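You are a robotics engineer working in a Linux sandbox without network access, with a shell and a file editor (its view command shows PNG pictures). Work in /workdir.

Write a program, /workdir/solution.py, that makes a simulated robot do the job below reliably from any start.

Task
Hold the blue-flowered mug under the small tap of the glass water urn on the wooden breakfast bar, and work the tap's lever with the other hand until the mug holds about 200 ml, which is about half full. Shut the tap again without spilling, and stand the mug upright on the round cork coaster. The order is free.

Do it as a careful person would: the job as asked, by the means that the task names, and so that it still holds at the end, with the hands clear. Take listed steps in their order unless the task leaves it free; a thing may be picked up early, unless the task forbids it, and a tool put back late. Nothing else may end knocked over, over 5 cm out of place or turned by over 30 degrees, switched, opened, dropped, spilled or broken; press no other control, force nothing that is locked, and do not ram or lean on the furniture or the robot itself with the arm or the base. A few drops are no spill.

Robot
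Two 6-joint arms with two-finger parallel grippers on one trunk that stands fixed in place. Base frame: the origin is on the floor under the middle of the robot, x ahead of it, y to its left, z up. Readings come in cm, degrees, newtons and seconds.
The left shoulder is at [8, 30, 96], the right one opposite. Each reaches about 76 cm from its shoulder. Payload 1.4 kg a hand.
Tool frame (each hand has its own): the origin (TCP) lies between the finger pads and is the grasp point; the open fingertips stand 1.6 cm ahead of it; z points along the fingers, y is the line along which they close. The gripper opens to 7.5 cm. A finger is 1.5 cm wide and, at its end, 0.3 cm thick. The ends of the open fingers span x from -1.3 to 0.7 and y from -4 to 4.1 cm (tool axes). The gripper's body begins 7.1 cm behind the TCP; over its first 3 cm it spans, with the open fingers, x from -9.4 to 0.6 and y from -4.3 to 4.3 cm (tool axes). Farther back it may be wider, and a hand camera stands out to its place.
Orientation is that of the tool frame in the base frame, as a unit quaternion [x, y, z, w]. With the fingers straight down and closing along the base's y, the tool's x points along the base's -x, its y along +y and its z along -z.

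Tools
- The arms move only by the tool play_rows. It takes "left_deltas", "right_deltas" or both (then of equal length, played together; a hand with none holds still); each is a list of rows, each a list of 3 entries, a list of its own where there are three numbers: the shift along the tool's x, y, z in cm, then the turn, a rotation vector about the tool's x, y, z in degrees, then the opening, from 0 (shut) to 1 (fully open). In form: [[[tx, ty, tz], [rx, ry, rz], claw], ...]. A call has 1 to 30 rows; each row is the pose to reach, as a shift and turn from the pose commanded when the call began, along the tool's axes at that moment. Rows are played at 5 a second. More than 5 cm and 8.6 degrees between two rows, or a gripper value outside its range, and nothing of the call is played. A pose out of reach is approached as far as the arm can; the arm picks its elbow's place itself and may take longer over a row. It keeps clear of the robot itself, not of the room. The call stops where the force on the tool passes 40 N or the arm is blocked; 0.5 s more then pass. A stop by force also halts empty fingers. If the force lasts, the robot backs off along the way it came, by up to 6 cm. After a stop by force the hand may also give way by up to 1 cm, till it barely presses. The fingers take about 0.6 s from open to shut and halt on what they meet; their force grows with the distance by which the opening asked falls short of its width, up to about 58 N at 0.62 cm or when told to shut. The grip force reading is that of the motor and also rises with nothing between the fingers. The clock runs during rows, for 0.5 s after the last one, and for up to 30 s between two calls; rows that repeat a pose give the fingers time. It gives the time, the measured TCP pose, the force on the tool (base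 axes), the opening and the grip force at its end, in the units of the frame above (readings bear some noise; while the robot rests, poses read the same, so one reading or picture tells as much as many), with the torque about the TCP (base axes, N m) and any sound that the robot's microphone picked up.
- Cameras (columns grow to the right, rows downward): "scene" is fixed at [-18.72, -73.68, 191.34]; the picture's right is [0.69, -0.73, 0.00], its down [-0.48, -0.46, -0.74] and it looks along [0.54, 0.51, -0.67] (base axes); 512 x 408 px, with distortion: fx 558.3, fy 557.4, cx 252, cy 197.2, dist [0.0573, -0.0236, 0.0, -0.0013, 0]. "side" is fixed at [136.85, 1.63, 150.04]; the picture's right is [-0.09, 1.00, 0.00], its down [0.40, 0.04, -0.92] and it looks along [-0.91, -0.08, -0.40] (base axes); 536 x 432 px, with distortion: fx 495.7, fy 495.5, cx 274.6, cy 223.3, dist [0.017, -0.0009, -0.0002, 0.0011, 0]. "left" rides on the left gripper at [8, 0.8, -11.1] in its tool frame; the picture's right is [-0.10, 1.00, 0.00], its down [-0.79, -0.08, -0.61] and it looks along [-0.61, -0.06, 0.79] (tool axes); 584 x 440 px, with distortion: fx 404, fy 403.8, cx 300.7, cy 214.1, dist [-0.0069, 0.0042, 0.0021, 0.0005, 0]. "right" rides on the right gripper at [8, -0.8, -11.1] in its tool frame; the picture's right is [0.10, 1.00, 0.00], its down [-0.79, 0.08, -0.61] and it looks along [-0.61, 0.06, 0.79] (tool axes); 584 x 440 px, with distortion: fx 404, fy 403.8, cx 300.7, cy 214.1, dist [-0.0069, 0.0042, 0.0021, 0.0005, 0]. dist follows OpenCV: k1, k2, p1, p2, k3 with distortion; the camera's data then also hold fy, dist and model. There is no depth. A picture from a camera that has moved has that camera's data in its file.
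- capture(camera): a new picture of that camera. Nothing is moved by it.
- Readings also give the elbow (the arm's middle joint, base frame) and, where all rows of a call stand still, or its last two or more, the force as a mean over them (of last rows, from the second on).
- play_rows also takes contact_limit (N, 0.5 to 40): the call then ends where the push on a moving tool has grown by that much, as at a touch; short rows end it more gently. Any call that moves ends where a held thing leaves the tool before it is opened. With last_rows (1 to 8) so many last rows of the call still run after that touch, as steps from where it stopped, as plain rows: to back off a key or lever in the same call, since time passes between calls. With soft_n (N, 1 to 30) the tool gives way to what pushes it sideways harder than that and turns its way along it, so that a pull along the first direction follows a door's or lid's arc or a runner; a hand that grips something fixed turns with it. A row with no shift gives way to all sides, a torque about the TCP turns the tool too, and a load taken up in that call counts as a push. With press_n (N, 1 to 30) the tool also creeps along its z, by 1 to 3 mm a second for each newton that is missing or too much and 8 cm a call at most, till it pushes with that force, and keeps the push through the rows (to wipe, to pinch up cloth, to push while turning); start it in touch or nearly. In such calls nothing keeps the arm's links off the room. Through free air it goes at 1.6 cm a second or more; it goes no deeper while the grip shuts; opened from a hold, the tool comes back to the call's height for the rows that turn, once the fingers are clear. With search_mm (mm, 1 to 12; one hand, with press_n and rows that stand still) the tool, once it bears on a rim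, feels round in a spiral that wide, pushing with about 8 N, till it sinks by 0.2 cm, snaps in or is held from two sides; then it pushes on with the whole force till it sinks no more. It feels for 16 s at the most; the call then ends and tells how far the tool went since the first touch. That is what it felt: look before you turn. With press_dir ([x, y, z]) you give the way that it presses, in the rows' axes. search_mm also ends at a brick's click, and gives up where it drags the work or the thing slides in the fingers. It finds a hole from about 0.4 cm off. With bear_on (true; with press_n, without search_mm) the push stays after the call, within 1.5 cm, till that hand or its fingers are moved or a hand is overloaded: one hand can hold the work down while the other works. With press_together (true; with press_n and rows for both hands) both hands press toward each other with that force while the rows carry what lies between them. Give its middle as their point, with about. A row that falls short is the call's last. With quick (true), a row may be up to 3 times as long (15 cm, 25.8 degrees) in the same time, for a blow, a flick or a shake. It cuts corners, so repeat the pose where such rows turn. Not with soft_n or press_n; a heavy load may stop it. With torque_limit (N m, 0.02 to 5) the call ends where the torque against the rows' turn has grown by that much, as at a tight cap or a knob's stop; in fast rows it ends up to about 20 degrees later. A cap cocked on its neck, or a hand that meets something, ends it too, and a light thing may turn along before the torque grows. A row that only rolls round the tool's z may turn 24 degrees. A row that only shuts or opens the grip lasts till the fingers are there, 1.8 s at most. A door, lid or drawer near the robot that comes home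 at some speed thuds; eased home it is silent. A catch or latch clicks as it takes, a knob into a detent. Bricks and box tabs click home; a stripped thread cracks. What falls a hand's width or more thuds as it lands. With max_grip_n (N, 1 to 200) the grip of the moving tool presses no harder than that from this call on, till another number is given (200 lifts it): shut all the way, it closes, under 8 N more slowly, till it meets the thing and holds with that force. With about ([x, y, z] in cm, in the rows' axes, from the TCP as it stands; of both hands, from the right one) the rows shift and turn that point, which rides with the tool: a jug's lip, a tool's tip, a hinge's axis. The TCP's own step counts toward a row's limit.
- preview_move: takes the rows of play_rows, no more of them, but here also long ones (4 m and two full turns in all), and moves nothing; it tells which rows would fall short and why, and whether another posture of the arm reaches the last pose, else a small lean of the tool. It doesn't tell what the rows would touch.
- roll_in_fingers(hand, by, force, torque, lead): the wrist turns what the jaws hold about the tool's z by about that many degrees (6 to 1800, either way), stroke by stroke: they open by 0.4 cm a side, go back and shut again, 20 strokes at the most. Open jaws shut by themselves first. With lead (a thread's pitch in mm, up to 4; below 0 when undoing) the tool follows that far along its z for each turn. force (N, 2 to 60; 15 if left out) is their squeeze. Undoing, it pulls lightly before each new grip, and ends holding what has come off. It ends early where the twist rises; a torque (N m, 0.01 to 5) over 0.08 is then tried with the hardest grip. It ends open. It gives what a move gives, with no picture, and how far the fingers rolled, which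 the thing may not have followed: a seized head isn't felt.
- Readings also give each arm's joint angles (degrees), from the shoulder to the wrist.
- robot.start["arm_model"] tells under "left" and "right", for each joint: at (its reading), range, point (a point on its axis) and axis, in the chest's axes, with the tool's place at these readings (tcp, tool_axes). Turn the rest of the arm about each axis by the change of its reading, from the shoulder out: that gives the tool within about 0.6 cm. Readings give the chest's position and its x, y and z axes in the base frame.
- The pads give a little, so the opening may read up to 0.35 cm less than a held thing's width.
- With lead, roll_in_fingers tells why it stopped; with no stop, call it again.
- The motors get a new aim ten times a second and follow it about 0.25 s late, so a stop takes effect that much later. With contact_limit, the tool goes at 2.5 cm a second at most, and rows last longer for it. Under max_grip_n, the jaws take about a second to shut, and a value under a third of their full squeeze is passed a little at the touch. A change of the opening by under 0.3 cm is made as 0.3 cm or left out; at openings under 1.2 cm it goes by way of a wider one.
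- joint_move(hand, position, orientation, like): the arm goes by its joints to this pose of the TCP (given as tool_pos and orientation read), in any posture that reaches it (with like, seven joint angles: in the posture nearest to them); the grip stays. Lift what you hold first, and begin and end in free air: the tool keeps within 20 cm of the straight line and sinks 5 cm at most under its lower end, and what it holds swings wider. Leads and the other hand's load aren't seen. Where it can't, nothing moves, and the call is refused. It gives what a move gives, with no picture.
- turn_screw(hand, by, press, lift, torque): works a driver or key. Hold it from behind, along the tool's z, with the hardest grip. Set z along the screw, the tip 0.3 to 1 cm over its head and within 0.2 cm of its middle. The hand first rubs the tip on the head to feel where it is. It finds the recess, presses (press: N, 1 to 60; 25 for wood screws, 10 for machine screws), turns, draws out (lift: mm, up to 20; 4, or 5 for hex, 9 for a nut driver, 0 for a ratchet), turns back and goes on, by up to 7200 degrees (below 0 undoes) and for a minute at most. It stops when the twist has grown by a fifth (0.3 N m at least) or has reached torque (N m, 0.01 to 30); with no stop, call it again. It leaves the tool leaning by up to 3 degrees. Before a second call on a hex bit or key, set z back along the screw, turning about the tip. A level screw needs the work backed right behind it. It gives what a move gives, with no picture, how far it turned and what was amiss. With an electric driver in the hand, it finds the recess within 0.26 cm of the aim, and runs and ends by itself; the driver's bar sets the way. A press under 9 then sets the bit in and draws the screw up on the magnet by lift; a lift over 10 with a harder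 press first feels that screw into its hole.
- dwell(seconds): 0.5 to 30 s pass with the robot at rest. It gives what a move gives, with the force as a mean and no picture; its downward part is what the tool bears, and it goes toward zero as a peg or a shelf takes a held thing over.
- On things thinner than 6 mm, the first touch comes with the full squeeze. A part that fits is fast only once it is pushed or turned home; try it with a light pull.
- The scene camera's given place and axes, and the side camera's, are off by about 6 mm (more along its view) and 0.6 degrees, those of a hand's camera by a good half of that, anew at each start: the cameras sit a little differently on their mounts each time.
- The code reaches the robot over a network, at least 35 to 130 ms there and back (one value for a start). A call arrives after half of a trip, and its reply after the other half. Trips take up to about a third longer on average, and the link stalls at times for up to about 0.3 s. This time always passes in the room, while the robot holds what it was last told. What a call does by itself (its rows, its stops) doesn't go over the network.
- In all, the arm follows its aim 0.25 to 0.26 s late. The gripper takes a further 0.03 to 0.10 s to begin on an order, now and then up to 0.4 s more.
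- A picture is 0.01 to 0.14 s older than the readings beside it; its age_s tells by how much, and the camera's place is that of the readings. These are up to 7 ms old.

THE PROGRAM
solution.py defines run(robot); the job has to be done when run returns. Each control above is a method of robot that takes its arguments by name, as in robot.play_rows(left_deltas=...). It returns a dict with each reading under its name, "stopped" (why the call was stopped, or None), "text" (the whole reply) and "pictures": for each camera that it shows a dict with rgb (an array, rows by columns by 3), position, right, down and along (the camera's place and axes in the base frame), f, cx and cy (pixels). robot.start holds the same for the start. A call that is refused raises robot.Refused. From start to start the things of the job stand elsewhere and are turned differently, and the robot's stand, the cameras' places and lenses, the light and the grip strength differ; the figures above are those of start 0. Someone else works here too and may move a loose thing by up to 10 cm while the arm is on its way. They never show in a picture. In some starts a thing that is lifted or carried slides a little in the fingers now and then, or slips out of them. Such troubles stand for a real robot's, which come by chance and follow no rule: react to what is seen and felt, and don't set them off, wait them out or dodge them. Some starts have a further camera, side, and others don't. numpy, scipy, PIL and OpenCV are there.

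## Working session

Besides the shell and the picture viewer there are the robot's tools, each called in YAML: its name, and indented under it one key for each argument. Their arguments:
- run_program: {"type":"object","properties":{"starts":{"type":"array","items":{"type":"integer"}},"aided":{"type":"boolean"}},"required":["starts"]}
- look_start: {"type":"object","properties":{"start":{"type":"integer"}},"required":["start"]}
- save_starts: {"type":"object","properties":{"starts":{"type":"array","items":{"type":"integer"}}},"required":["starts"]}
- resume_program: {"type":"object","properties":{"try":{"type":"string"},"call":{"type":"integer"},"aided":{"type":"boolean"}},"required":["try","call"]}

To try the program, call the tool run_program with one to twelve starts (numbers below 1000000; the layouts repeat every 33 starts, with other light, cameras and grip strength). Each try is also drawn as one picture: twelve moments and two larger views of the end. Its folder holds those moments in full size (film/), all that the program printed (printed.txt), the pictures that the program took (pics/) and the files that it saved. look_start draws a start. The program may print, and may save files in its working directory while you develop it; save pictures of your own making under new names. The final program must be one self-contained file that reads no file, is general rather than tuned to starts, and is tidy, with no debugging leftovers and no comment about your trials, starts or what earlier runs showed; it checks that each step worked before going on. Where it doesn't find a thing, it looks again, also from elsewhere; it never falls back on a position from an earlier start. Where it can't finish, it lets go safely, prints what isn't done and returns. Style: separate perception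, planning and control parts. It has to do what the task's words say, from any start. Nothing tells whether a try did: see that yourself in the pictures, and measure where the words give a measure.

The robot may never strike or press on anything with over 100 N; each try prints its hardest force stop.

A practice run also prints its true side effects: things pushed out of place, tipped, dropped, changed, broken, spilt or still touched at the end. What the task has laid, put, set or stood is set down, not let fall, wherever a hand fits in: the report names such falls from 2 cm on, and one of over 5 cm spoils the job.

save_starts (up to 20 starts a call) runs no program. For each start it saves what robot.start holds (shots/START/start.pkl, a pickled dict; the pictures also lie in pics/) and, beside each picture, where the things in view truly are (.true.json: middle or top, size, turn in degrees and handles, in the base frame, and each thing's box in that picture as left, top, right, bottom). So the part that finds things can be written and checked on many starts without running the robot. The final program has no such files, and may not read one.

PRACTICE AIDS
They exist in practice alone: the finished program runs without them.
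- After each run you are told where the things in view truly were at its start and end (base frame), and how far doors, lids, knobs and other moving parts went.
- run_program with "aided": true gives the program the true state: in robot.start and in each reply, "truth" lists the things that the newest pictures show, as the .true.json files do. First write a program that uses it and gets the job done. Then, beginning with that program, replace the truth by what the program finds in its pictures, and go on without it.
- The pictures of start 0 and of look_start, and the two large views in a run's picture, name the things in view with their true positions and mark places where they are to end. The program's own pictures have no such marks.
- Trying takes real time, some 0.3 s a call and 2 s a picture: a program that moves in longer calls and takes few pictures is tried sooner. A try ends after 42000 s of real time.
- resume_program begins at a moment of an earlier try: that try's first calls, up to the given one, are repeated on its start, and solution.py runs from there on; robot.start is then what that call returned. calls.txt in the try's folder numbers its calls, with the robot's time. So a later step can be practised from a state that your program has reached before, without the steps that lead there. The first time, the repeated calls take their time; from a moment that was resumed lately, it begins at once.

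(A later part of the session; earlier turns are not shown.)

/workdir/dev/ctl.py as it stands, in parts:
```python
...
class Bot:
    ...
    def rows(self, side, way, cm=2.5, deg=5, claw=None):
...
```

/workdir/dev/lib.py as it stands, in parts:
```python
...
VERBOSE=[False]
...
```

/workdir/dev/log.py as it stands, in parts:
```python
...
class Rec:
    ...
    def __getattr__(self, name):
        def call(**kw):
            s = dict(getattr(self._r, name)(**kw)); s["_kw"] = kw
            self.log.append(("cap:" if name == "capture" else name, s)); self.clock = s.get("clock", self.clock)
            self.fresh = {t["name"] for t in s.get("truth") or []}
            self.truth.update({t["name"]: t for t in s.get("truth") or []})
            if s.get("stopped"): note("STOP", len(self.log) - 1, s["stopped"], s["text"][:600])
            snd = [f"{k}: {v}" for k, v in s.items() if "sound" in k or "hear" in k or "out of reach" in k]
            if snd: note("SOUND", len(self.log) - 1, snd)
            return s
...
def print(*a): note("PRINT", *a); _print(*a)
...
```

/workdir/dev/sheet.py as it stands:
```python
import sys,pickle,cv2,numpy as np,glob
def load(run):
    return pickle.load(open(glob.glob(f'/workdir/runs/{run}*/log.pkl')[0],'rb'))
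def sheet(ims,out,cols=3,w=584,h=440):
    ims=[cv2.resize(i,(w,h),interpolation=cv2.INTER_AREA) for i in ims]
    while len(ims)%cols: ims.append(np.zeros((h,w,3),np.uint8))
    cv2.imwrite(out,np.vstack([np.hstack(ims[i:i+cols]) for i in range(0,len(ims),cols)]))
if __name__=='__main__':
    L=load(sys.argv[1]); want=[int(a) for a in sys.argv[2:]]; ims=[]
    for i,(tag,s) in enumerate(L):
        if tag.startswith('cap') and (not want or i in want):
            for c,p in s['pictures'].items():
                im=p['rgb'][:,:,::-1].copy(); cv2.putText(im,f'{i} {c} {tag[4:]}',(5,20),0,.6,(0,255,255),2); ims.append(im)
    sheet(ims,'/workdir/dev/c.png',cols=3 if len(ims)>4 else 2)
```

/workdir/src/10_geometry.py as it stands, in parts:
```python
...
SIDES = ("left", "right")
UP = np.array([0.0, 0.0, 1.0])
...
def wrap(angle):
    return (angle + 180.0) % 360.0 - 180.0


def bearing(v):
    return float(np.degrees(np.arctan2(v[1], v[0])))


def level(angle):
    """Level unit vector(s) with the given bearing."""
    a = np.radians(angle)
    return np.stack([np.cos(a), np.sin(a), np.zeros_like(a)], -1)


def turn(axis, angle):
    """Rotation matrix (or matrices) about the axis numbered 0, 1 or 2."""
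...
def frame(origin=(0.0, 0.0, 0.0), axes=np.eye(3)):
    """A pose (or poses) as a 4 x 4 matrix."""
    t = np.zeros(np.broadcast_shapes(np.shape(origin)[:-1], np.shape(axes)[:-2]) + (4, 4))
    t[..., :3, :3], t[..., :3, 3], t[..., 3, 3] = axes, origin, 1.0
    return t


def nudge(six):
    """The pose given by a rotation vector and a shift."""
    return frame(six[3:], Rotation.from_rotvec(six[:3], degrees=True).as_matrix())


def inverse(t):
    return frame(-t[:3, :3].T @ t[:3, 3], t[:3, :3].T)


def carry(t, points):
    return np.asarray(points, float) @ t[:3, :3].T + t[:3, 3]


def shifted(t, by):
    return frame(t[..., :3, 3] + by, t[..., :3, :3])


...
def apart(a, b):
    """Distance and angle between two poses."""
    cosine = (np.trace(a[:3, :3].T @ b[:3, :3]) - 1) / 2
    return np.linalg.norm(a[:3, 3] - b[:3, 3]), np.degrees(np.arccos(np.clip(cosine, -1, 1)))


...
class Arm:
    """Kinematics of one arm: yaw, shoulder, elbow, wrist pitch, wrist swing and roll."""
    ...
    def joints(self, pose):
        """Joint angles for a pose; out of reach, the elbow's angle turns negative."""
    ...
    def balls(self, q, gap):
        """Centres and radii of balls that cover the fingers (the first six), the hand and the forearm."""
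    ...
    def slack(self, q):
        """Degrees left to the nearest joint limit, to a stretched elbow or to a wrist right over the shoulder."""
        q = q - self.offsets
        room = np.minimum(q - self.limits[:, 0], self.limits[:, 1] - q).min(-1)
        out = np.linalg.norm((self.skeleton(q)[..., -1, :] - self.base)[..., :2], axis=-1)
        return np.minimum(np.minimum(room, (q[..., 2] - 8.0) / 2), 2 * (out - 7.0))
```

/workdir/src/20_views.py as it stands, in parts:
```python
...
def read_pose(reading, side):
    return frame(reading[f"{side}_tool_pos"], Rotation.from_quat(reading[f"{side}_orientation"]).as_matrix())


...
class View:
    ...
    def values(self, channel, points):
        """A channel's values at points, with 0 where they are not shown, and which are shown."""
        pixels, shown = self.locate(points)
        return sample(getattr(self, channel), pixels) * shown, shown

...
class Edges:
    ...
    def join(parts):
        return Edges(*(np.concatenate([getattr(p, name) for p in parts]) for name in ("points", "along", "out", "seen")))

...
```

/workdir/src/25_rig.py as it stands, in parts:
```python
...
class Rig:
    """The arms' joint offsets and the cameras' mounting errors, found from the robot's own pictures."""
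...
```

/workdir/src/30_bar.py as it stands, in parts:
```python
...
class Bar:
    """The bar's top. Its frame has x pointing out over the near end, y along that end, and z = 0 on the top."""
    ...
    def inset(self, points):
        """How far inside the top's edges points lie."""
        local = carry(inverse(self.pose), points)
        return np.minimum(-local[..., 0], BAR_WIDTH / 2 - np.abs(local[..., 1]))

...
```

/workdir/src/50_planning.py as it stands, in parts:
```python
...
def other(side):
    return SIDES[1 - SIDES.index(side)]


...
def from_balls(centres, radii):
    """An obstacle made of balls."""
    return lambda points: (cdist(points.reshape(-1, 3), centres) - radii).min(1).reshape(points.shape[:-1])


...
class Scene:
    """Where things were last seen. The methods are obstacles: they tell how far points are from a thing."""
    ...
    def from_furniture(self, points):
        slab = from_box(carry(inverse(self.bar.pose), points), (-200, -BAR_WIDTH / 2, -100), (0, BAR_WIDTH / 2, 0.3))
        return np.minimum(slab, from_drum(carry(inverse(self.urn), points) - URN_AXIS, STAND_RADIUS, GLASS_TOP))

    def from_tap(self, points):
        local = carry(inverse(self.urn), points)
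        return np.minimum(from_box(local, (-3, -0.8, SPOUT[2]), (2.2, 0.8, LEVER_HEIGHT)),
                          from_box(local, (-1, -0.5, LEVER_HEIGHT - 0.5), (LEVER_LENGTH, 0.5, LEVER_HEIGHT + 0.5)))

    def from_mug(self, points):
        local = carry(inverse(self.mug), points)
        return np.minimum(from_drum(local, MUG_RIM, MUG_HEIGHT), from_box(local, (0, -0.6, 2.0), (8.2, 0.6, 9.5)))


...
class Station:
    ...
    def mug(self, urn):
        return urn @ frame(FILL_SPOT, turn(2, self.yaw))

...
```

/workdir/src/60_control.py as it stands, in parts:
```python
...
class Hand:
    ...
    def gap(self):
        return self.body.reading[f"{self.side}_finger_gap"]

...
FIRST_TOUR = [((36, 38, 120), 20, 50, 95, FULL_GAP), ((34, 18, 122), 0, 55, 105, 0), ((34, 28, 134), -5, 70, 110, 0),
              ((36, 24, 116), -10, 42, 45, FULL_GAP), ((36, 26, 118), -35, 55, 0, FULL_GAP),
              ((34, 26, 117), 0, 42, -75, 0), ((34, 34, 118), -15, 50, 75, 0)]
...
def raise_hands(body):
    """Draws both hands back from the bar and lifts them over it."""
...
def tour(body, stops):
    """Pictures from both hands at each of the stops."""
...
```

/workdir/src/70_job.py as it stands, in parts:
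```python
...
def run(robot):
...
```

```bash
cd /workdir && cat > dev/mock.py <<'E'
exec(open('/workdir/dev/lib.py').read())
import traceback
S=pickle.load(open('/workdir/dev/scenes.pkl','rb'))
Arm.friction=lambda s,q: np.zeros(6); Arm.STIFFNESS=np.full(6,1e9)
class Mock:
    class Refused(Exception): pass
    def __init__(s,k,slip=None,move=None):
        name,bp,u,c,m=S[k]; s.start=pickle.load(open(f'/workdir/shots/{k}/start.pkl','rb')); m=m.copy(); m[2,3]=u[2,3]; c=c.copy(); c[2]=u[2,3]+.7
        s.w=Scene(Bar(bp),u,c,m); s.rig=Rig(s.start); s.T={x:read_pose(s.start,x) for x in SIDES}; s.gap={x:7.5 for x in SIDES}
        s.clock=0; s.held=None; s.lever=None; s.angle=0; s.water=0; s.n=0; s.pics=0; s.worst={}; s.grips=[]; s.slip=slip; s.move=move; s.carried=0
    def reading(s,why=None):
        r=dict(clock=s.clock,stopped=why)
        for x in SIDES: r[x+'_tool_pos']=s.T[x][:3,3]; r[x+'_orientation']=Rotation.from_matrix(s.T[x][:3,:3]).as_quat(); r[x+'_finger_gap']=s.gap[x]
        return r
    def tick(s,dt): s.clock+=dt; s.water+=0.3*max(0,s.angle-3)*dt
    def low(s,key,v):
        if v<s.worst.get(key,(99,))[0]: s.worst[key]=(round(float(v),1),s.n)
    def play_rows(s,**kw):
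        s.n+=1; T0=dict(s.T); rows={k.split('_')[0]:v for k,v in kw.items()}
        for i in range(len(next(iter(rows.values())))):
            for x,r in rows.items():
                T=T0[x]@nudge(np.r_[r[i][1],r[i][0]]); f,a=apart(T,s.T[x]); assert f<=5 and a<=8.6 and len(r)<=30; s.T[x]=T; g=r[i][2]*7.5
                if g==0 and s.gap[x]>1:
                    p=carry(inverse(s.w.mug),T[:3,3]); q=carry(inverse(s.w.urn),T[:3,3]); s.gap[x]=0
                    if np.linalg.norm(p-(6.3,0,6.8))<1 or (abs(np.hypot(*p[:2])-3.8)<.6 and 8<p[2]<10.2): s.held=(x,inverse(T)@s.w.mug); s.gap[x]=.7; s.grips.append(x[0]+('H' if p[2]<8 else 'R'))
                    elif np.linalg.norm(q-(3.3,0,18.4))<1.5: s.lever=x; s.gap[x]=.78
                elif g>0:
                    s.gap[x]=g
                    if s.held and s.held[0]==x: s.held=None; s.drop()
                    if s.lever==x: s.lever=None
                if s.held and s.held[0]==x:
                    s.w.mug=T@s.held[1]; s.carried+=1; s.low('inset',s.w.bar.inset(s.w.mug[:3,3])); s.low('mug-urn',s.w.from_furniture(s.w.mug[:3,3]+9*UP)-4.2)
                    if s.carried==s.slip: s.held=None; s.gap[x]=0; s.drop(); return s.reading('the held thing left the tool')
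                if s.lever==x: s.angle=max(0,wrap(bearing(T[:3,2])-bearing(-s.w.urn[:3,0])))
                if s.move is not None and s.surveyed and np.linalg.norm(T[:3,3]-s.w.mug[:3,3]-5*UP)<14: s.w.mug=shifted(s.w.mug,s.move); s.move=None
            B={x:s.rig.arms[x].balls(s.rig.arms[x].joints(s.T[x]),s.gap[x]) for x in SIDES}
            for x in rows:
                c,r=B[x]; s.low('furn',(s.w.from_furniture(c)-r).min()); s.low('arms',(from_balls(*B[other(x)])(c)-r).min()); s.low('slack',s.rig.arms[x].slack(s.rig.arms[x].joints(s.T[x])))
                s.low('tap',(s.w.from_tap(c)-r)[6 if np.linalg.norm(carry(inverse(s.w.urn),s.T[x][:3,3])-(3.3,0,18.4))<6 else 0:].min())
                s.low('mug',(s.w.from_mug(c)-r)[6 if np.linalg.norm(s.T[x][:3,3]-s.w.mug[:3,3]-8*UP)<10 else 0:].min())
            s.tick(.2)
        s.tick(.6); return s.reading()
    def drop(s):
        m=s.w.mug; s.w.mug=frame((*m[:2,3],s.w.urn[2,3]+.7*(np.linalg.norm((m[:3,3]-s.w.coaster)[:2])<5)),turn(2,bearing(m[:3,0])))
    def capture(s,camera):
        s.pics+=1; p=dict(s.start['pictures'][camera]); p['rgb']=p['rgb'][:16,:16]
        if camera in SIDES:
            C=s.T[camera]@s.rig.seats[camera]; p.update(position=C[:3,3],right=C[:3,0],down=C[:3,1],along=C[:3,2])
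        return dict(pictures={camera:p})
def survey(body):
    raise_hands(body); tour(body,FIRST_TOUR); w=M.w; body.scene=Scene(w.bar,w.urn,w.coaster.copy(),w.mug.copy()); M.surveyed=True
def fit_mug(v,pose,**k): return M.w.mug.copy() if apart(pose,M.w.mug)[0]<3 else None
with_handle=lambda v,pose,trust=0: M.w.mug.copy()
find_mug=lambda v,bar: M.w.mug.copy()
fit_urn=lambda v,pose,**k: M.w.urn
lever_angle=lambda v,u: M.angle
water_in=lambda v,p: M.water if M.water>35 else None
fit_coaster=lambda v,p,s=0: M.w.coaster.copy()
args=[a for a in sys.argv[1:] if a[0]!='-']; VERBOSE[0]='-v' in sys.argv; rng=np.random.default_rng(len(sys.argv))
for k in [int(a) for a in args] or sorted(S):
    M=Mock(k); M.surveyed=False; t0=time.time()
    if '-s' in sys.argv: M.slip=int(rng.integers(10,170))
    if '-m' in sys.argv:
        while True:
            d=rng.uniform(6,10)*level(rng.uniform(0,360)); p=M.w.mug[:3,3]+d
            if M.w.bar.inset(p)>4 and M.w.from_furniture(p+20*UP)>8: M.move=d; break
    try: run(M)
    except Exception: traceback.print_exc()
    print(k,f'{M.clock:.0f}s calls {M.n} pics {M.pics} water {M.water:.0f} off {np.linalg.norm((M.w.mug[:3,3]-M.w.coaster)[:2]):.1f}',' '.join(M.grips),{a:b[0] for a,b in M.worst.items()},f'{time.time()-t0:.0f}')
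E
python3 dev/mock.py 2>&1 | grep -v "^The mug stands"
```

```text
0 170s calls 64 pics 43 water 199 off 0.0 rR lH {'furn': 1.8, 'arms': 2.6, 'slack': 11.0, 'tap': 2.5, 'mug': 1.3, 'inset': 4.8, 'mug-urn': 1.0} 4
1 165s calls 62 pics 43 water 199 off 0.0 rR lH {'furn': 3.0, 'arms': 2.6, 'slack': 11.0, 'tap': 4.0, 'mug': 1.3, 'inset': 5.5, 'mug-urn': 1.0} 3
2 170s calls 63 pics 43 water 199 off 0.0 rH lH {'furn': 1.4, 'arms': 3.3, 'slack': 11.0, 'tap': 2.2, 'mug': 1.3, 'inset': 7.2, 'mug-urn': 1.0} 3
3 168s calls 62 pics 43 water 199 off 0.0 rH lH {'furn': 3.1, 'arms': 2.2, 'slack': 10.9, 'tap': 4.0, 'mug': 1.3, 'inset': 4.2, 'mug-urn': 1.0} 3
4 172s calls 63 pics 43 water 197 off 0.0 rH lH {'furn': 1.5, 'arms': 2.3, 'slack': 7.7, 'tap': 3.5, 'mug': 1.3, 'inset': 5.1, 'mug-urn': 1.0} 4
5 171s calls 64 pics 43 water 199 off 0.0 rR lH {'furn': 3.0, 'arms': 2.0, 'slack': 11.0, 'tap': 2.5, 'mug': 1.6, 'inset': 3.5, 'mug-urn': 1.0} 3
6 167s calls 63 pics 43 water 197 off 0.0 rH lH {'furn': 3.4, 'arms': 2.2, 'slack': 10.5, 'tap': 3.6, 'mug': 1.3, 'inset': 6.0, 'mug-urn': 1.0} 3
7 165s calls 62 pics 43 water 199 off 0.0 rH lH {'furn': 3.5, 'arms': 1.3, 'slack': 9.2, 'tap': 3.7, 'mug': 1.3, 'inset': 9.0, 'mug-urn': 1.0} 3
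8 200s calls 75 pics 52 water 200 off 0.0 rR rH lH {'furn': 2.3, 'arms': 2.3, 'slack': 1.5, 'tap': 4.0, 'mug': 1.3, 'inset': 3.9, 'mug-urn': 1.0} 4
9 193s calls 73 pics 52 water 197 off 0.0 rR rH lH {'furn': 3.6, 'arms': 2.2, 'slack': 10.4, 'tap': 4.0, 'mug': 1.3, 'inset': 9.1, 'mug-urn': 1.0} 5
10 238s calls 89 pics 61 water 200 off 0.0 rR lR rH lH {'furn': 3.8, 'arms': 2.0, 'slack': 6.5, 'tap': 2.6, 'mug': 1.3, 'inset': 4.8, 'mug-urn': 1.0} 5
11 193s calls 74 pics 52 water 197 off 0.0 rR rH lH {'furn': 3.6, 'arms': 1.8, 'slack': 7.3, 'tap': 3.8, 'mug': 1.3, 'inset': 5.5, 'mug-urn': 1.0} 4
12 193s calls 74 pics 52 water 199 off 0.0 rR rR lH {'furn': 3.0, 'arms': 2.6, 'slack': 4.8, 'tap': 1.7, 'mug': 1.3, 'inset': 5.8, 'mug-urn': 1.0} 4
13 137s calls 49 pics 34 water 198 off 0.0 lH {'furn': 2.6, 'arms': 2.2, 'slack': 5.7, 'tap': 2.6, 'mug': 1.3, 'inset': 4.5, 'mug-urn': 1.0} 2
14 170s calls 63 pics 43 water 197 off 0.0 rH lH {'furn': 3.0, 'arms': 2.0, 'slack': 11.0, 'tap': 2.5, 'mug': 1.6, 'inset': 4.0, 'mug-urn': 1.0} 3
16 196s calls 75 pics 52 water 199 off 0.0 rR rR lH {'furn': 3.0, 'arms': 2.0, 'slack': 10.9, 'tap': 2.0, 'mug': 1.6, 'inset': 2.5, 'mug-urn': 1.0} 3
17 165s calls 62 pics 43 water 197 off 0.0 rR lH {'furn': 1.8, 'arms': 2.9, 'slack': 10.9, 'tap': 2.4, 'mug': 1.3, 'inset': 4.1, 'mug-urn': 1.0} 3
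18 229s calls 86 pics 61 water 199 off 0.0 rR lH rH lH {'furn': 1.4, 'arms': 1.7, 'slack': 10.9, 'tap': 2.9, 'mug': 1.3, 'inset': 3.8, 'mug-urn': 1.0} 4
19 190s calls 72 pics 52 water 197 off 0.0 rR rH lH {'furn': 1.4, 'arms': 1.7, 'slack': 1.8, 'tap': 2.7, 'mug': 1.3, 'inset': 6.3, 'mug-urn': 1.0} 4
23 194s calls 73 pics 52 water 198 off 0.0 rR rH lH {'furn': 3.4, 'arms': 3.3, 'slack': 4.6, 'tap': 2.5, 'mug': 1.3, 'inset': 6.8, 'mug-urn': 1.0} 3
27 192s calls 73 pics 52 water 197 off 0.0 rR rH lH {'furn': 1.4, 'arms': 1.7, 'slack': 10.9, 'tap': 2.8, 'mug': 1.3, 'inset': 4.1, 'mug-urn': 1.0} 3
29 193s calls 74 pics 52 water 199 off 0.0 rR rH lH {'furn': 3.5, 'arms': 2.9, 'slack': 11.0, 'tap': 2.9, 'mug': 1.3, 'inset': 2.2, 'mug-urn': 1.0} 3
30 166s calls 63 pics 43 water 199 off 0.0 rH lH {'furn': 3.3, 'arms': 2.9, 'slack': 10.9, 'tap': 3.0, 'mug': -0.1, 'inset': 3.3, 'mug-urn': 1.0} 3
31 195s calls 73 pics 52 water 199 off 0.0 rR rH lH {'furn': 3.4, 'arms': 2.9, 'slack': 6.9, 'tap': 3.5, 'mug': 1.3, 'inset': 4.1, 'mug-urn': 1.0} 4
```

```bash
cd /workdir && sed -i "s/{a:b\[0\] for a,b in M.worst.items()}/{a:(b if b[0]<1 else b[0]) for a,b in M.worst.items()}/" dev/mock.py && python3 dev/mock.py 30 | tail -1; python3 dev/mock.py -s -m 2>&1 | grep -v "^The mug stands" | grep -v "^Trying again, as \(the mug is not\|a move ended\)"
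```

```text
30 166s calls 63 pics 43 water 199 off 0.0 rH lH {'furn': 3.3, 'arms': 2.9, 'slack': 10.9, 'tap': 3.0, 'mug': (-0.1, 1), 'inset': 3.3, 'mug-urn': 1.0} 3
0 255s calls 94 pics 61 water 199 off 0.0 rR lH lH {'furn': 1.8, 'arms': 2.6, 'slack': 6.1, 'tap': 2.9, 'mug': 1.3, 'inset': 5.8, 'mug-urn': 1.0} 6
1 223s calls 81 pics 57 water 197 off 0.0 rR rR lH {'furn': 3.4, 'arms': 2.6, 'slack': 11.0, 'tap': 4.0, 'mug': 1.3, 'inset': 5.5, 'mug-urn': 1.0} 5
2 213s calls 71 pics 51 water 199 off 0.0 lH lH {'furn': 2.6, 'arms': 3.3, 'slack': 11.0, 'tap': 2.2, 'mug': 1.3, 'inset': 7.7, 'mug-urn': 1.0} 4
3 229s calls 82 pics 60 water 198 off 0.0 rH lH lH {'furn': 3.1, 'arms': 2.2, 'slack': 6.5, 'tap': 3.4, 'mug': 1.5, 'inset': 4.2, 'mug-urn': 1.0} 6
4 212s calls 74 pics 52 water 198 off 0.0 rH lH {'furn': 1.5, 'arms': 2.3, 'slack': 7.7, 'tap': 3.5, 'mug': 1.3, 'inset': 5.1, 'mug-urn': 1.0} 5
5 265s calls 97 pics 67 water 201 off 0.0 rR lH lR lH {'furn': 2.0, 'arms': 2.0, 'slack': (-2.0, 50), 'tap': (0.5, 67), 'mug': 1.6, 'inset': 3.5, 'mug-urn': 1.0} 5
6 243s calls 85 pics 61 water 200 off 0.0 rH lH lH {'furn': 1.8, 'arms': 2.2, 'slack': 5.8, 'tap': 3.6, 'mug': 1.3, 'inset': 4.5, 'mug-urn': 1.0} 6
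7 233s calls 81 pics 59 water 199 off 0.0 rH lH lH {'furn': 3.5, 'arms': 1.3, 'slack': 8.5, 'tap': 3.7, 'mug': 1.3, 'inset': 9.0, 'mug-urn': 1.0} 5
8 263s calls 95 pics 66 water 200 off 0.0 rR rR rH lH {'furn': 2.3, 'arms': 2.3, 'slack': 9.7, 'tap': 4.0, 'mug': 1.3, 'inset': 5.5, 'mug-urn': 1.0} 6
9 229s calls 81 pics 57 water 197 off 0.0 rR rR lH {'furn': 3.6, 'arms': 2.2, 'slack': 8.3, 'tap': 3.2, 'mug': 1.3, 'inset': 9.0, 'mug-urn': 1.0} 6
10 322s calls 119 pics 79 water 202 off 0.0 rR lR rH rH lH {'furn': 2.2, 'arms': 2.0, 'slack': 5.4, 'tap': 2.6, 'mug': 1.3, 'inset': 4.2, 'mug-urn': 1.0} 7
11 250s calls 93 pics 66 water 197 off 0.0 rR rH rH lH {'furn': 3.6, 'arms': 1.8, 'slack': 8.4, 'tap': 3.8, 'mug': 1.3, 'inset': 5.5, 'mug-urn': 1.0} 6
Trying again, as there is no free way for the hand.
Giving up, as there is no free way for the hand.
Not done: fill the mug; stand it on the coaster.
12 95s calls 31 pics 28 water 0 off 13.7 rR {'furn': 2.7, 'arms': 11.2, 'slack': 7.3, 'tap': 1.7, 'mug': 2.9, 'inset': 4.6, 'mug-urn': 4.0} 3
13 228s calls 82 pics 60 water 197 off 0.0 rR lH lH {'furn': 2.6, 'arms': 2.2, 'slack': 5.9, 'tap': 2.9, 'mug': 1.5, 'inset': 4.7, 'mug-urn': 1.0} 5
14 232s calls 83 pics 60 water 197 off 0.0 rH rH lH {'furn': 3.0, 'arms': 2.0, 'slack': 11.0, 'tap': 2.5, 'mug': 1.6, 'inset': 4.0, 'mug-urn': 1.0} 4
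16 232s calls 83 pics 57 water 197 off 0.0 rR rR lH {'furn': 3.0, 'arms': 2.0, 'slack': 10.9, 'tap': 1.9, 'mug': 1.6, 'inset': 2.5, 'mug-urn': 1.0} 4
17 231s calls 82 pics 58 water 197 off 0.0 rR lH lH {'furn': 1.8, 'arms': 2.9, 'slack': 5.6, 'tap': 2.6, 'mug': 1.3, 'inset': 4.2, 'mug-urn': 1.0} 6
Trying again, as the hands have no way to bring the mug there.
Trying again, as the hands have no way to bring the mug there.
Trying again, as the hands have no way to bring the mug there.
Trying again, as the hands have no way to bring the mug there.
Trying again, as the hands have no way to bring the mug there.
Trying again, as the hands have no way to bring the mug there.
Trying again, as the hands have no way to bring the mug there.
Not done: fill the mug; stand it on the coaster.
18 175s calls 43 pics 47 water 0 off 51.8  {'furn': 3.5, 'arms': 11.2, 'slack': 10.3, 'tap': 5.4, 'mug': 2.9} 6
19 302s calls 114 pics 79 water 199 off 0.0 rR rH rR rH lH {'furn': (0.3, 57), 'arms': 1.7, 'slack': 7.7, 'tap': (0.8, 67), 'mug': 1.3, 'inset': 5.9, 'mug-urn': 1.0} 8
Trying again, as the hands have no way to bring the mug there.
Trying again, as the hands have no way to bring the mug there.
Trying again, as the hands have no way to bring the mug there.
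Trying again, as the hands have no way to bring the mug there.
Trying again, as the hands have no way to bring the mug there.
Trying again, as the hands have no way to bring the mug there.
Trying again, as the hands have no way to bring the mug there.
Not done: fill the mug; stand it on the coaster.
23 191s calls 46 pics 47 water 0 off 45.6  {'furn': 4.2, 'arms': 11.2, 'slack': 9.6, 'tap': 3.7, 'mug': 7.5} 6
Trying again, as the hands have no way to bring the mug there.
Trying again, as the hands have no way to bring the mug there.
Trying again, as the hands have no way to bring the mug there.
Trying again, as the hands have no way to bring the mug there.
Trying again, as the hands have no way to bring the mug there.
Trying again, as the hands have no way to bring the mug there.
Trying again, as the hands have no way to bring the mug there.
Not done: fill the mug; stand it on the coaster.
27 198s calls 43 pics 47 water 0 off 45.7  {'furn': 4.0, 'arms': 11.2, 'slack': 10.9, 'tap': 3.1, 'mug': 6.1} 6
29 242s calls 85 pics 58 water 199 off 0.0 rR rH lH {'furn': 3.5, 'arms': 2.9, 'slack': 10.1, 'tap': 2.9, 'mug': 1.3, 'inset': 2.2, 'mug-urn': 1.0} 4
30 230s calls 86 pics 64 water 199 off 0.0 rH lH lH {'furn': 3.3, 'arms': 2.9, 'slack': 2.9, 'tap': 2.8, 'mug': (-0.1, 1), 'inset': 10.5, 'mug-urn': 1.0} 5
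31 265s calls 96 pics 67 water 201 off 0.0 rR rH lH lH {'furn': 1.8, 'arms': 2.9, 'slack': 10.1, 'tap': 3.5, 'mug': 1.3, 'inset': 4.1, 'mug-urn': 1.0} 6
```

run_program:
  starts: [66,67,68,69]
  aided: true

```text
start 66: the program ran to its end; ended at 235 s after 110 calls; force stops 0; side effects: mug tipped; picture: runs/014_start66/film.png
truly, at the start (base frame, cm): floral mug middle [62.4, -31.7, 100.0], turned 22.0 degrees; cork coaster middle [69.8, 10.4, 95.3], turned -142.0 degrees; water filter urn tap middle [57.9, -13.4, 113.1], turned to 0.0 degrees (shut 0.0, open 80.0)
truly, at the end (base frame, cm): floral mug middle [60.9, -31.4, 97.9], turned 54.0 degrees; cork coaster middle [69.8, 10.4, 95.3], turned -142.0 degrees; water filter urn tap middle [57.9, -13.4, 113.1], turned to 0.0 degrees (shut 0.0, open 80.0)
truly, parts that move: water filter urn tap turns from 0 (shut) to 80 (open) degrees: 0 at the start, 0 to 0 on the way, 0 at the end
Trying again, as the mug is not where it was.
Trying again, as a move ended early (stopped in row 11 (right hand): the held thing left the tool; the commanded pose is now the measured one).
Trying again, as a move ended early (stopped in row 1 (right hand): the held thing left the tool; the commanded pose is now the measured one).
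Giving up, as a thing is not to be seen on the bar.
Not done: fill the mug; stand it on the coaster.

start 67: the program ran to its end; ended at 386 s after 206 calls; force stops 0; side effects: none; picture: runs/014_start67/film.png
truly, at the start (base frame, cm): floral mug middle [52.1, -19.6, 100.0], turned 46.0 degrees; cork coaster middle [51.1, 13.4, 95.3], turned -102.0 degrees
truly, at the end (base frame, cm): floral mug middle [50.8, 14.6, 100.7], turned 119.0 degrees; cork coaster middle [51.1, 13.4, 95.3], turned -101.0 degrees
truly, parts that move: water filter urn tap turns from 0 (shut) to 80 (open) degrees: 0 at the start, 0 to 34.8 on the way, -0 at the end
Trying again, as the mug is not where it was.
Trying again, as the mug is not where it was.
Trying again, as the hands have no way to bring the mug there.
Trying again, as the hands have no way to bring the mug there.
Trying again, as the hands have no way to bring the mug there.
Trying again, as the hands have no way to bring the mug there.
Trying again, as the hands have no way to bring the mug there.
Trying again, as the hands have no way to bring the mug there.
Not done: stand it on the coaster.

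start 68: the program ran to its end; ended at 336 s after 162 calls; force stops 0; side effects: none; picture: runs/014_start68/film.png
truly, at the start (base frame, cm): floral mug middle [59.1, -29.1, 100.0], turned 133.0 degrees; cork coaster middle [60.2, 8.3, 95.3], turned -79.0 degrees; water filter urn tap middle [53.8, -9.0, 113.1], turned to 0.0 degrees (shut 0.0, open 80.0)
truly, at the end (base frame, cm): floral mug middle [52.8, -6.7, 100.0], turned 95.0 degrees; cork coaster middle [60.2, 8.3, 95.3], turned -79.0 degrees; water filter urn tap middle [53.8, -9.0, 113.1], turned to 0.0 degrees (shut 0.0, open 80.0)
truly, parts that move: water filter urn tap turns from 0 (shut) to 80 (open) degrees: 0 at the start, 0 to 0 on the way, 0 at the end
Trying again, as the mug has slipped.
Trying again, as the mug has slipped.
Trying again, as the mug has slipped.
Trying again, as the mug is not where it was.
Trying again, as the mug is not where it was.
Trying again, as the mug is not where it was.
Trying again, as the mug is not where it was.
Trying again, as the mug is not where it was.
Not done: fill the mug; stand it on the coaster.

start 69: the program ran to its end; ended at 391 s after 183 calls; force stops 0; side effects: none; picture: runs/014_start69/film.png
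truly, at the start (base frame, cm): floral mug middle [58.5, -23.8, 100.0], turned 156.0 degrees; cork coaster middle [64.4, 19.6, 95.3], turned -172.0 degrees
truly, at the end (base frame, cm): floral mug middle [63.9, 20.7, 100.7], turned 127.0 degrees; cork coaster middle [64.2, 19.8, 95.3], turned -171.0 degrees
truly, parts that move: water filter urn tap turns from 0 (shut) to 80 (open) degrees: 0 at the start, 0 to 35.3 on the way, -0 at the end
Trying again, as the mug is not where it was.
Trying again, as the hands have no way to bring the mug there.
Trying again, as the hands have no way to bring the mug there.
Trying again, as the hands have no way to bring the mug there.
Trying again, as the hands have no way to bring the mug there.
Trying again, as the hands have no way to bring the mug there.
Trying again, as the hands have no way to bring the mug there.
Trying again, as the hands have no way to bring the mug there.
Not done: stand it on the coaster.
```

```bash
cd /workdir; grep -v "look scene\|look side" runs/014_start66/out.txt | cut -c1-230 | head -90
```

```text
  #0 [0.0] __init__ None
  #3 [6.7] look left
  #4 [6.7] look right
  #6 [9.3] look left
  #7 [9.3] look right
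  #9 [11.7] look left
  #10 [11.7] look right
  #12 [15.1] look left
  #13 [15.1] look right
  #15 [17.5] look left
  #16 [17.5] look right
  #18 [22.1] look left
  #19 [22.1] look right
  #21 [28.2] look left
  #22 [28.2] look right
  #24 [28.2] calibrate {'left': 848, 'right': 853} [array([-0.85,  0.18, -0.06,  0.21,  3.63,  2.79]), array([ 0.24,  0.13,  0.03, -3.43,  1.2 ,  6.2 ])]
   fit_urn 16 [ 0.42 -1.59 -0.52  0.36] 0.48 1546
   find_coaster 0.84
   fit_coaster ['left', 'right', 'left', 'right', 'left', 'right', 'left', 'right', 'left', 'right', 'left', 'right', 'left', 'right', 'scene', 'side'] [-0.77  0.1   0.16] 0.57 725
   find_mug 6.33
   fit_mug 16 [-0.01 -0.   -1.58 -1.23  0.63] 0.32 565 1.0 292.0
   fit_mug ['left'] [ 0.  0. -0. -0. -0.] 0.0 0 0.0 0.0
   fit_mug ['right'] [-0.   -0.   -0.04 -0.09  0.09] 0.89 88 1.0 48.0
   fit_mug ['left'] [0. 0. 0. 0. 0.] 0.0 39 1.0 20.0
   fit_mug ['right'] [ 0.  0. -0. -0. -0.] 0.0 0 0.0 0.0
   fit_mug ['left'] [ 0.  0. -0. -0. -0.] 0.0 0 0.0 0.0
   fit_mug ['right'] [-0.01 -0.    0.3   0.23  0.2 ] 0.64 34 1.0 23.0
   fit_mug ['left'] [ 0.  0. -0.  0. -0.] 0.0 26 0.97 10.0
   fit_mug ['right'] [-0.    0.   -0.17  0.29 -0.2 ] 0.91 11 0.0 0.0
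   fit_mug ['left'] [-0.    0.   -0.39  0.06 -0.43] 0.17 88 0.97 48.0
   fit_mug ['right'] [-0.    0.   -0.1  -0.05 -0.18] 0.88 5 0.0 0.0
   fit_mug ['left'] [ 0.  0. -0. -0. -0.] 0.0 0 0.0 0.0
   fit_mug ['right'] [-0.    0.    0.08  0.9  -0.07] 0.51 88 1.0 48.0
   fit_mug ['left'] [ 0.  0. -0. -0. -0.] 0.0 0 0.0 0.0
   fit_mug ['right'] [-0.   -0.   -0.12 -0.03 -0.13] 0.97 8 0.0 0.0
   fit_mug ['scene'] [ 0.    0.   -0.21 -0.54 -0.2 ] 0.64 88 1.0 48.0
   fit_mug ['side'] [-0.   -0.   -0.1   0.15  0.05] 0.44 88 1.0 48.0
   handle 22.0 0.12 -0.35
   station (1.3089746299363503, Station(grip=Grip(side='left', pitch=65, flank=0, heading=180.0), yaw=-75.0, pitch=80, angle=35))
   legs 239 [('r', 50, -1, 285, [54.0, -17.0], 112), ('l', 65, 0, 180, [57.0, -13.0], 112)]
#25 [43.4] pick_up Grip(side='right', pitch=50, flank=-1, heading=285.0)
  #28 [50.8] look right TRUE mug [ 60.55 -32.45  95.  ] yaw 22.0 tilt 0 lever 0.0
   fit_mug ['right'] [-0.    0.    0.69  0.72 -0.02] 0.07 35 1.0 13.0
PRINT Trying again, as the mug is not where it was.
#28 [50.8] recover
  #31 [60.8] look left TRUE mug [ 60.55 -32.45  95.  ] yaw 22.0 tilt 0 lever 0.0
  #34 [71.4] look right TRUE mug [ 60.55 -32.45  95.  ] yaw 22.0 tilt 0 lever 0.0
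   find_mug 4.23
   fit_mug 4 [-0.   -0.    0.66 -0.37  0.72] 0.41 349 0.99 192.0
   fit_mug ['left'] [ 0.    0.   -1.09  0.18 -0.33] 0.47 83 0.99 48.0
   fit_mug ['right'] [ 0.   -0.   -0.06 -0.05  0.09] 0.92 85 1.0 48.0
   fit_mug ['scene'] [ 0.    0.   -0.32 -0.42 -0.21] 0.65 88 1.0 48.0
   fit_mug ['side'] [-0.   -0.   -0.18  0.33  0.07] 0.45 88 1.0 48.0
   handle 22.0 0.22 -0.32
   legs 242 [('r', 50, 1, 330, [54.0, -6.0], 97), ('l', 65, 0, 180, [57.0, -13.0], 112)]
#37 [75.2] pick_up Grip(side='right', pitch=50, flank=1, heading=330.0)
  #39 [79.7] look right TRUE mug [ 60.55 -32.45  95.  ] yaw 22.0 tilt 0 lever 0.0
   fit_mug ['right'] [-0.    0.   -0.04  0.78 -0.18] 0.44 36 1.0 20.0
   fit_mug ['right'] [-0.    0.   -0.    0.   -0.01] 0.44 36 1.0 20.0
   fit_mug ['scene'] [-0.   -0.   -0.1  -0.23 -0.06] 0.51 88 1.0 48.0
   fit_mug ['side'] [-0.    0.   -0.17 -0.33  0.14] 0.44 88 1.0 48.0
   handle -2.0 0.41 -0.0
  #41 [79.7] sight [ 61.26 -31.19  95.33] yaw 20 tilt 0.0
  #42 [82.3] reach right err [-0.18 -0.16 -0.2 ] 0.6 trim [0. 0. 0. 0. 0. 0.]
  #43 [82.3] look right TRUE mug [ 60.55 -32.45  95.  ] yaw 22.0 tilt 0 lever 0.0
   fit_mug ['right'] [-0.    0.   -0.06 -0.18 -0.  ] 0.4 32 1.0 14.0
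  #43 [82.3] sight [ 61.27 -31.38  95.33] yaw 20 tilt 0.0
  #48 [88.9] reach right err [-0.09  0.14 -0.4 ] 0.7 trim [ 0.26 -0.19  0.46 -0.12 -0.13  0.03]
  #49 [90.3] fingers right 0.0 gap 0.66 F [-0.5, 0.5, 0.2] off [-0.06  0.08 -0.4 ]
  #51 [93.5] reach right err [ 0.05 -0.02 -0.01] 0.2 trim [ 0.09 -0.77  0.71 -0.93 -0.13  0.03]
  #52 [93.5] look right TRUE mug [ 60.36 -32.48  97.2 ] yaw 14.0 tilt 3 lever 0.0
   fit_mug ['right'] [ 0.07  0.8   0.01 -0.1   0.1 ] 0.48 33 1.0 32.0
  #52 [93.5] check_hold [ 61.34 -31.52  97.01] yaw 20 tilt 0.6 floor 95.33 in hand [-0.06 -0.09  0.1 ] [0.07 0.8  0.  ]
#52 [93.5] carry_along
STOP 53 stopped in row 11 (right hand): the held thing left the tool; the commanded pose is now the measured one clock: 96.8
left_tool_pos: [31.71, 40.19, 110.34]
left_orientation: [-0.019, 0.918, -0.03, 0.395]
left_contact_force: [0.3, 0.1, -0.6]
left_ft_torque: [-0.01, 0.03, 0.0]
left_finger_gap: 0.0
left_grasp_force: 41.8
left_joint angles: [-33.7, -22.0, 0.0, 102.2, 59.5, 64.1, -21.7]
left_elbow: [-0.61, 25.61, 120.51]
right_tool_pos: [55.31, -22.8, 107.33]
right_orientation: [-0.169, 0.88, -0.025, 0.443]
right_contact_force: [-0.1, -0.2, 0.9]
right_ft_torque: [-0.03, -0.02, 0.02]
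right_finger_gap: 0.0
right_grasp_force: 44.8
right_joint angles: [10.0, 14.0, 0.0, 81.4, 32.0, 91.8, -12.7]
```

View /workdir/runs/014_start66/film.png

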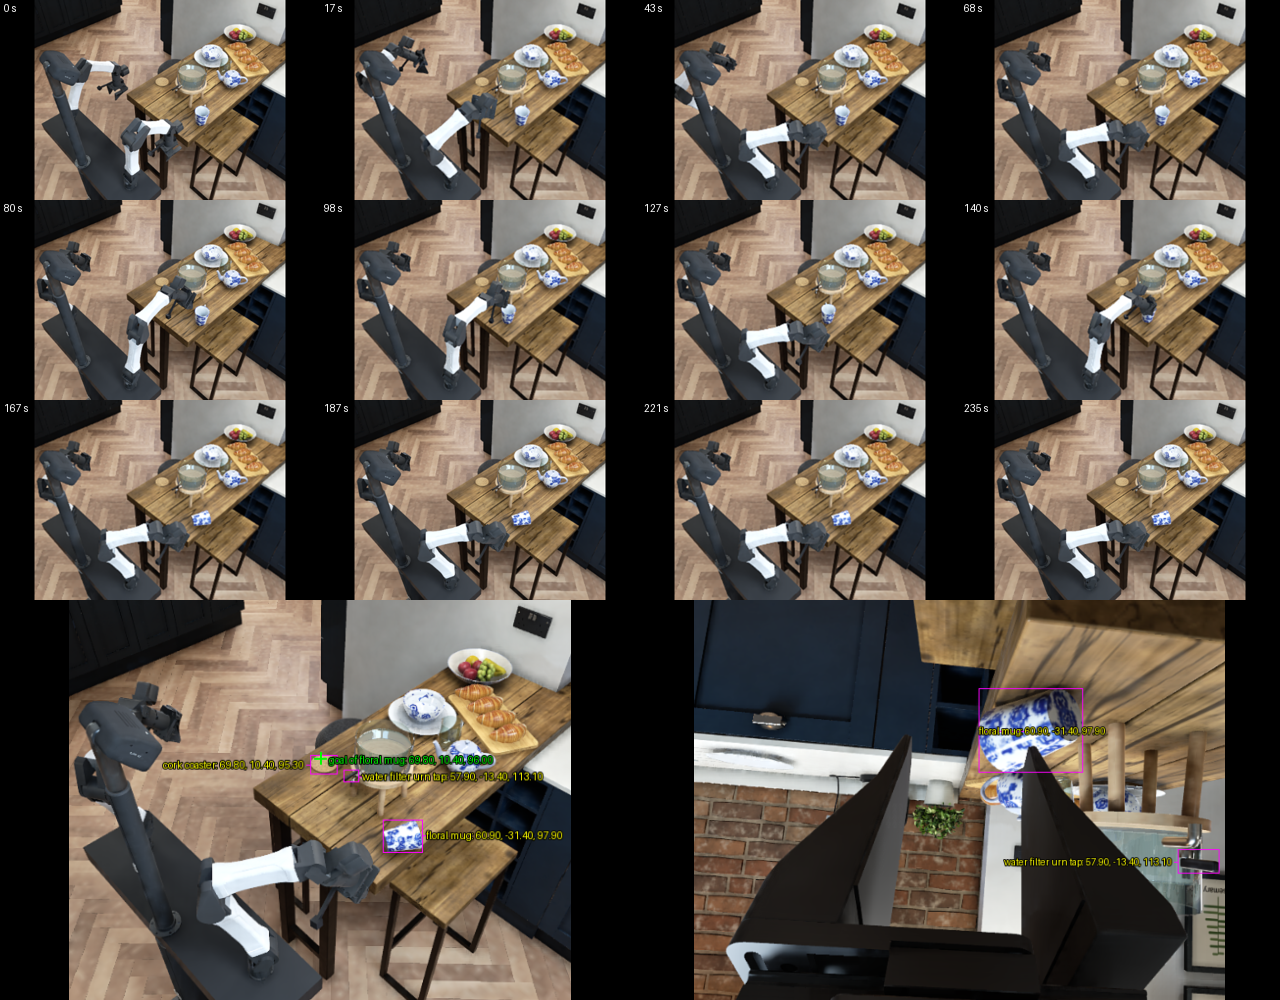

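```bash
cd /workdir && sed -i 's/s\["stopped"\], s\["text"\]\[:600\])/s["stopped"])/' dev/log.py && cat > dev/o.sh <<'E'
#!/bin/bash
# dev/o.sh run [from [count]] : compact log
grep -v "look scene\|look side\|^left_\|^right_\|^chest\|look left$\|look right$\|fit_mug \['s\|__init__" /workdir/runs/$1*/out.txt | sed 's/  */ /g' | cut -c1-200 | tail -n +${2:-1} | head -${3:-400}
E
chmod +x dev/o.sh; dev/o.sh 014_start66 54 45; python3 dev/sheet.py 014_start66 28 39 43 52 
```

```text
STOP 53 stopped in row 11 (right hand): the held thing left the tool; the commanded pose is now the measured one clock: 96.8
PRINT Trying again, as a move ended early (stopped in row 11 (right hand): the held thing left the tool; the commanded pose is now the measured one).
#53 [96.8] recover
#53 [96.8] set_down
 #54 [98.1] fingers right 4.4 gap 4.45 F [-1.1, -0.4, -0.7] off [0.17 0.03 0.18]
 #58 [110.8] look left TRUE mug [ 55.95 -25.94 95. ] yaw 55.0 tilt 0 lever 0.0
 #61 [122.1] look right TRUE mug [ 55.95 -25.94 95. ] yaw 55.0 tilt 0 lever 0.0
 find_mug 3.43
 fit_mug 4 [ 0.01 -0. 0.13 0.73 0.76] 0.39 265 0.97 147.0
 fit_mug ['left'] [ 0. -0. -1.23 0.02 -0.13] 0.56 77 1.0 44.0
 fit_mug ['right'] [ 0. -0. -0.14 0.04 0.13] 0.83 74 1.0 48.0
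 handle 58.0 0.23 -0.21
 legs 207 [('r', 50, -1, 270, [54.0, -20.0], 133), ('l', 65, 0, 180, [57.0, -13.0], 103)]
#64 [126.8] pick_up Grip(side='right', pitch=50, flank=-1, heading=270.0)
 #66 [130.8] look right TRUE mug [ 55.95 -25.94 95. ] yaw 55.0 tilt 0 lever 0.0
 fit_mug ['right'] [-0. 0. 0.18 0.25 -0.39] 0.46 35 1.0 14.0
 fit_mug ['right'] [-0. 0. 0.01 -0.01 -0.01] 0.46 35 1.0 14.0
 handle -2.0 0.35 -0.01
 #68 [130.8] sight [ 56.94 -24.52 95.16] yaw 56 tilt 0.0
 #69 [133.4] reach right err [ 0.2 -0.13 0.08] 0.5 trim [0. 0. 0. 0. 0. 0.]
 #70 [133.4] look right TRUE mug [ 55.95 -25.94 95. ] yaw 55.0 tilt 0 lever 0.0
 fit_mug ['right'] [-0. 0. -0.07 -0.42 -0.13] 0.4 33 1.0 13.0
 #70 [133.4] sight [ 57.25 -24.82 95.03] yaw 56 tilt 0.0
 #71 [136.0] reach right err [ 0.21 -0.01 -0.08] 0.6 trim [0. 0. 0. 0. 0. 0.]
 #72 [137.4] fingers right 0.0 gap 0.7 F [-1.4, 1.4, 0.8] off [ 0.14 -0.04 -0.12]
STOP 75 stopped in row 1 (right hand): the held thing left the tool; the commanded pose is now the measured one clock: 141.6
PRINT Trying again, as a move ended early (stopped in row 1 (right hand): the held thing left the tool; the commanded pose is now the measured one).
#75 [141.6] recover
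#75 [141.6] set_down
 #76 [142.9] fingers right 4.4 gap 4.41 F [0.5, 0.0, 0.4] off [0.18 0.02 0.16]
 #80 [153.8] look left TRUE mug [ 59.72 -33.02 92.9 ] yaw 54.0 tilt 83 lever 0.0
 #83 [162.8] look right TRUE mug [ 59.72 -33.02 92.9 ] yaw 54.0 tilt 83 lever 0.0
 find_mug 3.21
 fit_mug 4 [-0. -0. -0.14 -0.38 0.36] 0.18 317 0.96 188.0
 #88 [173.4] look left TRUE mug [ 59.72 -33.02 92.9 ] yaw 54.0 tilt 83 lever 0.0
 #91 [183.1] look right TRUE mug [ 59.72 -33.02 92.9 ] yaw 54.0 tilt 83 lever 0.0
 find_mug 2.95
 fit_mug 4 [ 0. 0. 0.77 0.81 -0.37] 0.17 297 0.86 185.0
 #96 [193.3] look left TRUE mug [ 59.72 -33.02 92.9 ] yaw 54.0 tilt 83 lever 0.0
 #99 [203.3] look right TRUE mug [ 59.72 -33.02 92.9 ] yaw 54.0 tilt 83 lever 0.0
 find_mug 3.17
 fit_mug 4 [-0. -0. -1.2 -0.5 0.21] 0.22 324 0.95 191.0
 #104 [214.5] look left TRUE mug [ 59.72 -33.02 92.9 ] yaw 54.0 tilt 83 lever 0.0
 #107 [227.9] look right TRUE mug [ 59.72 -33.02 92.9 ] yaw 54.0 tilt 83 lever 0.0
 find_mug 3.2
```

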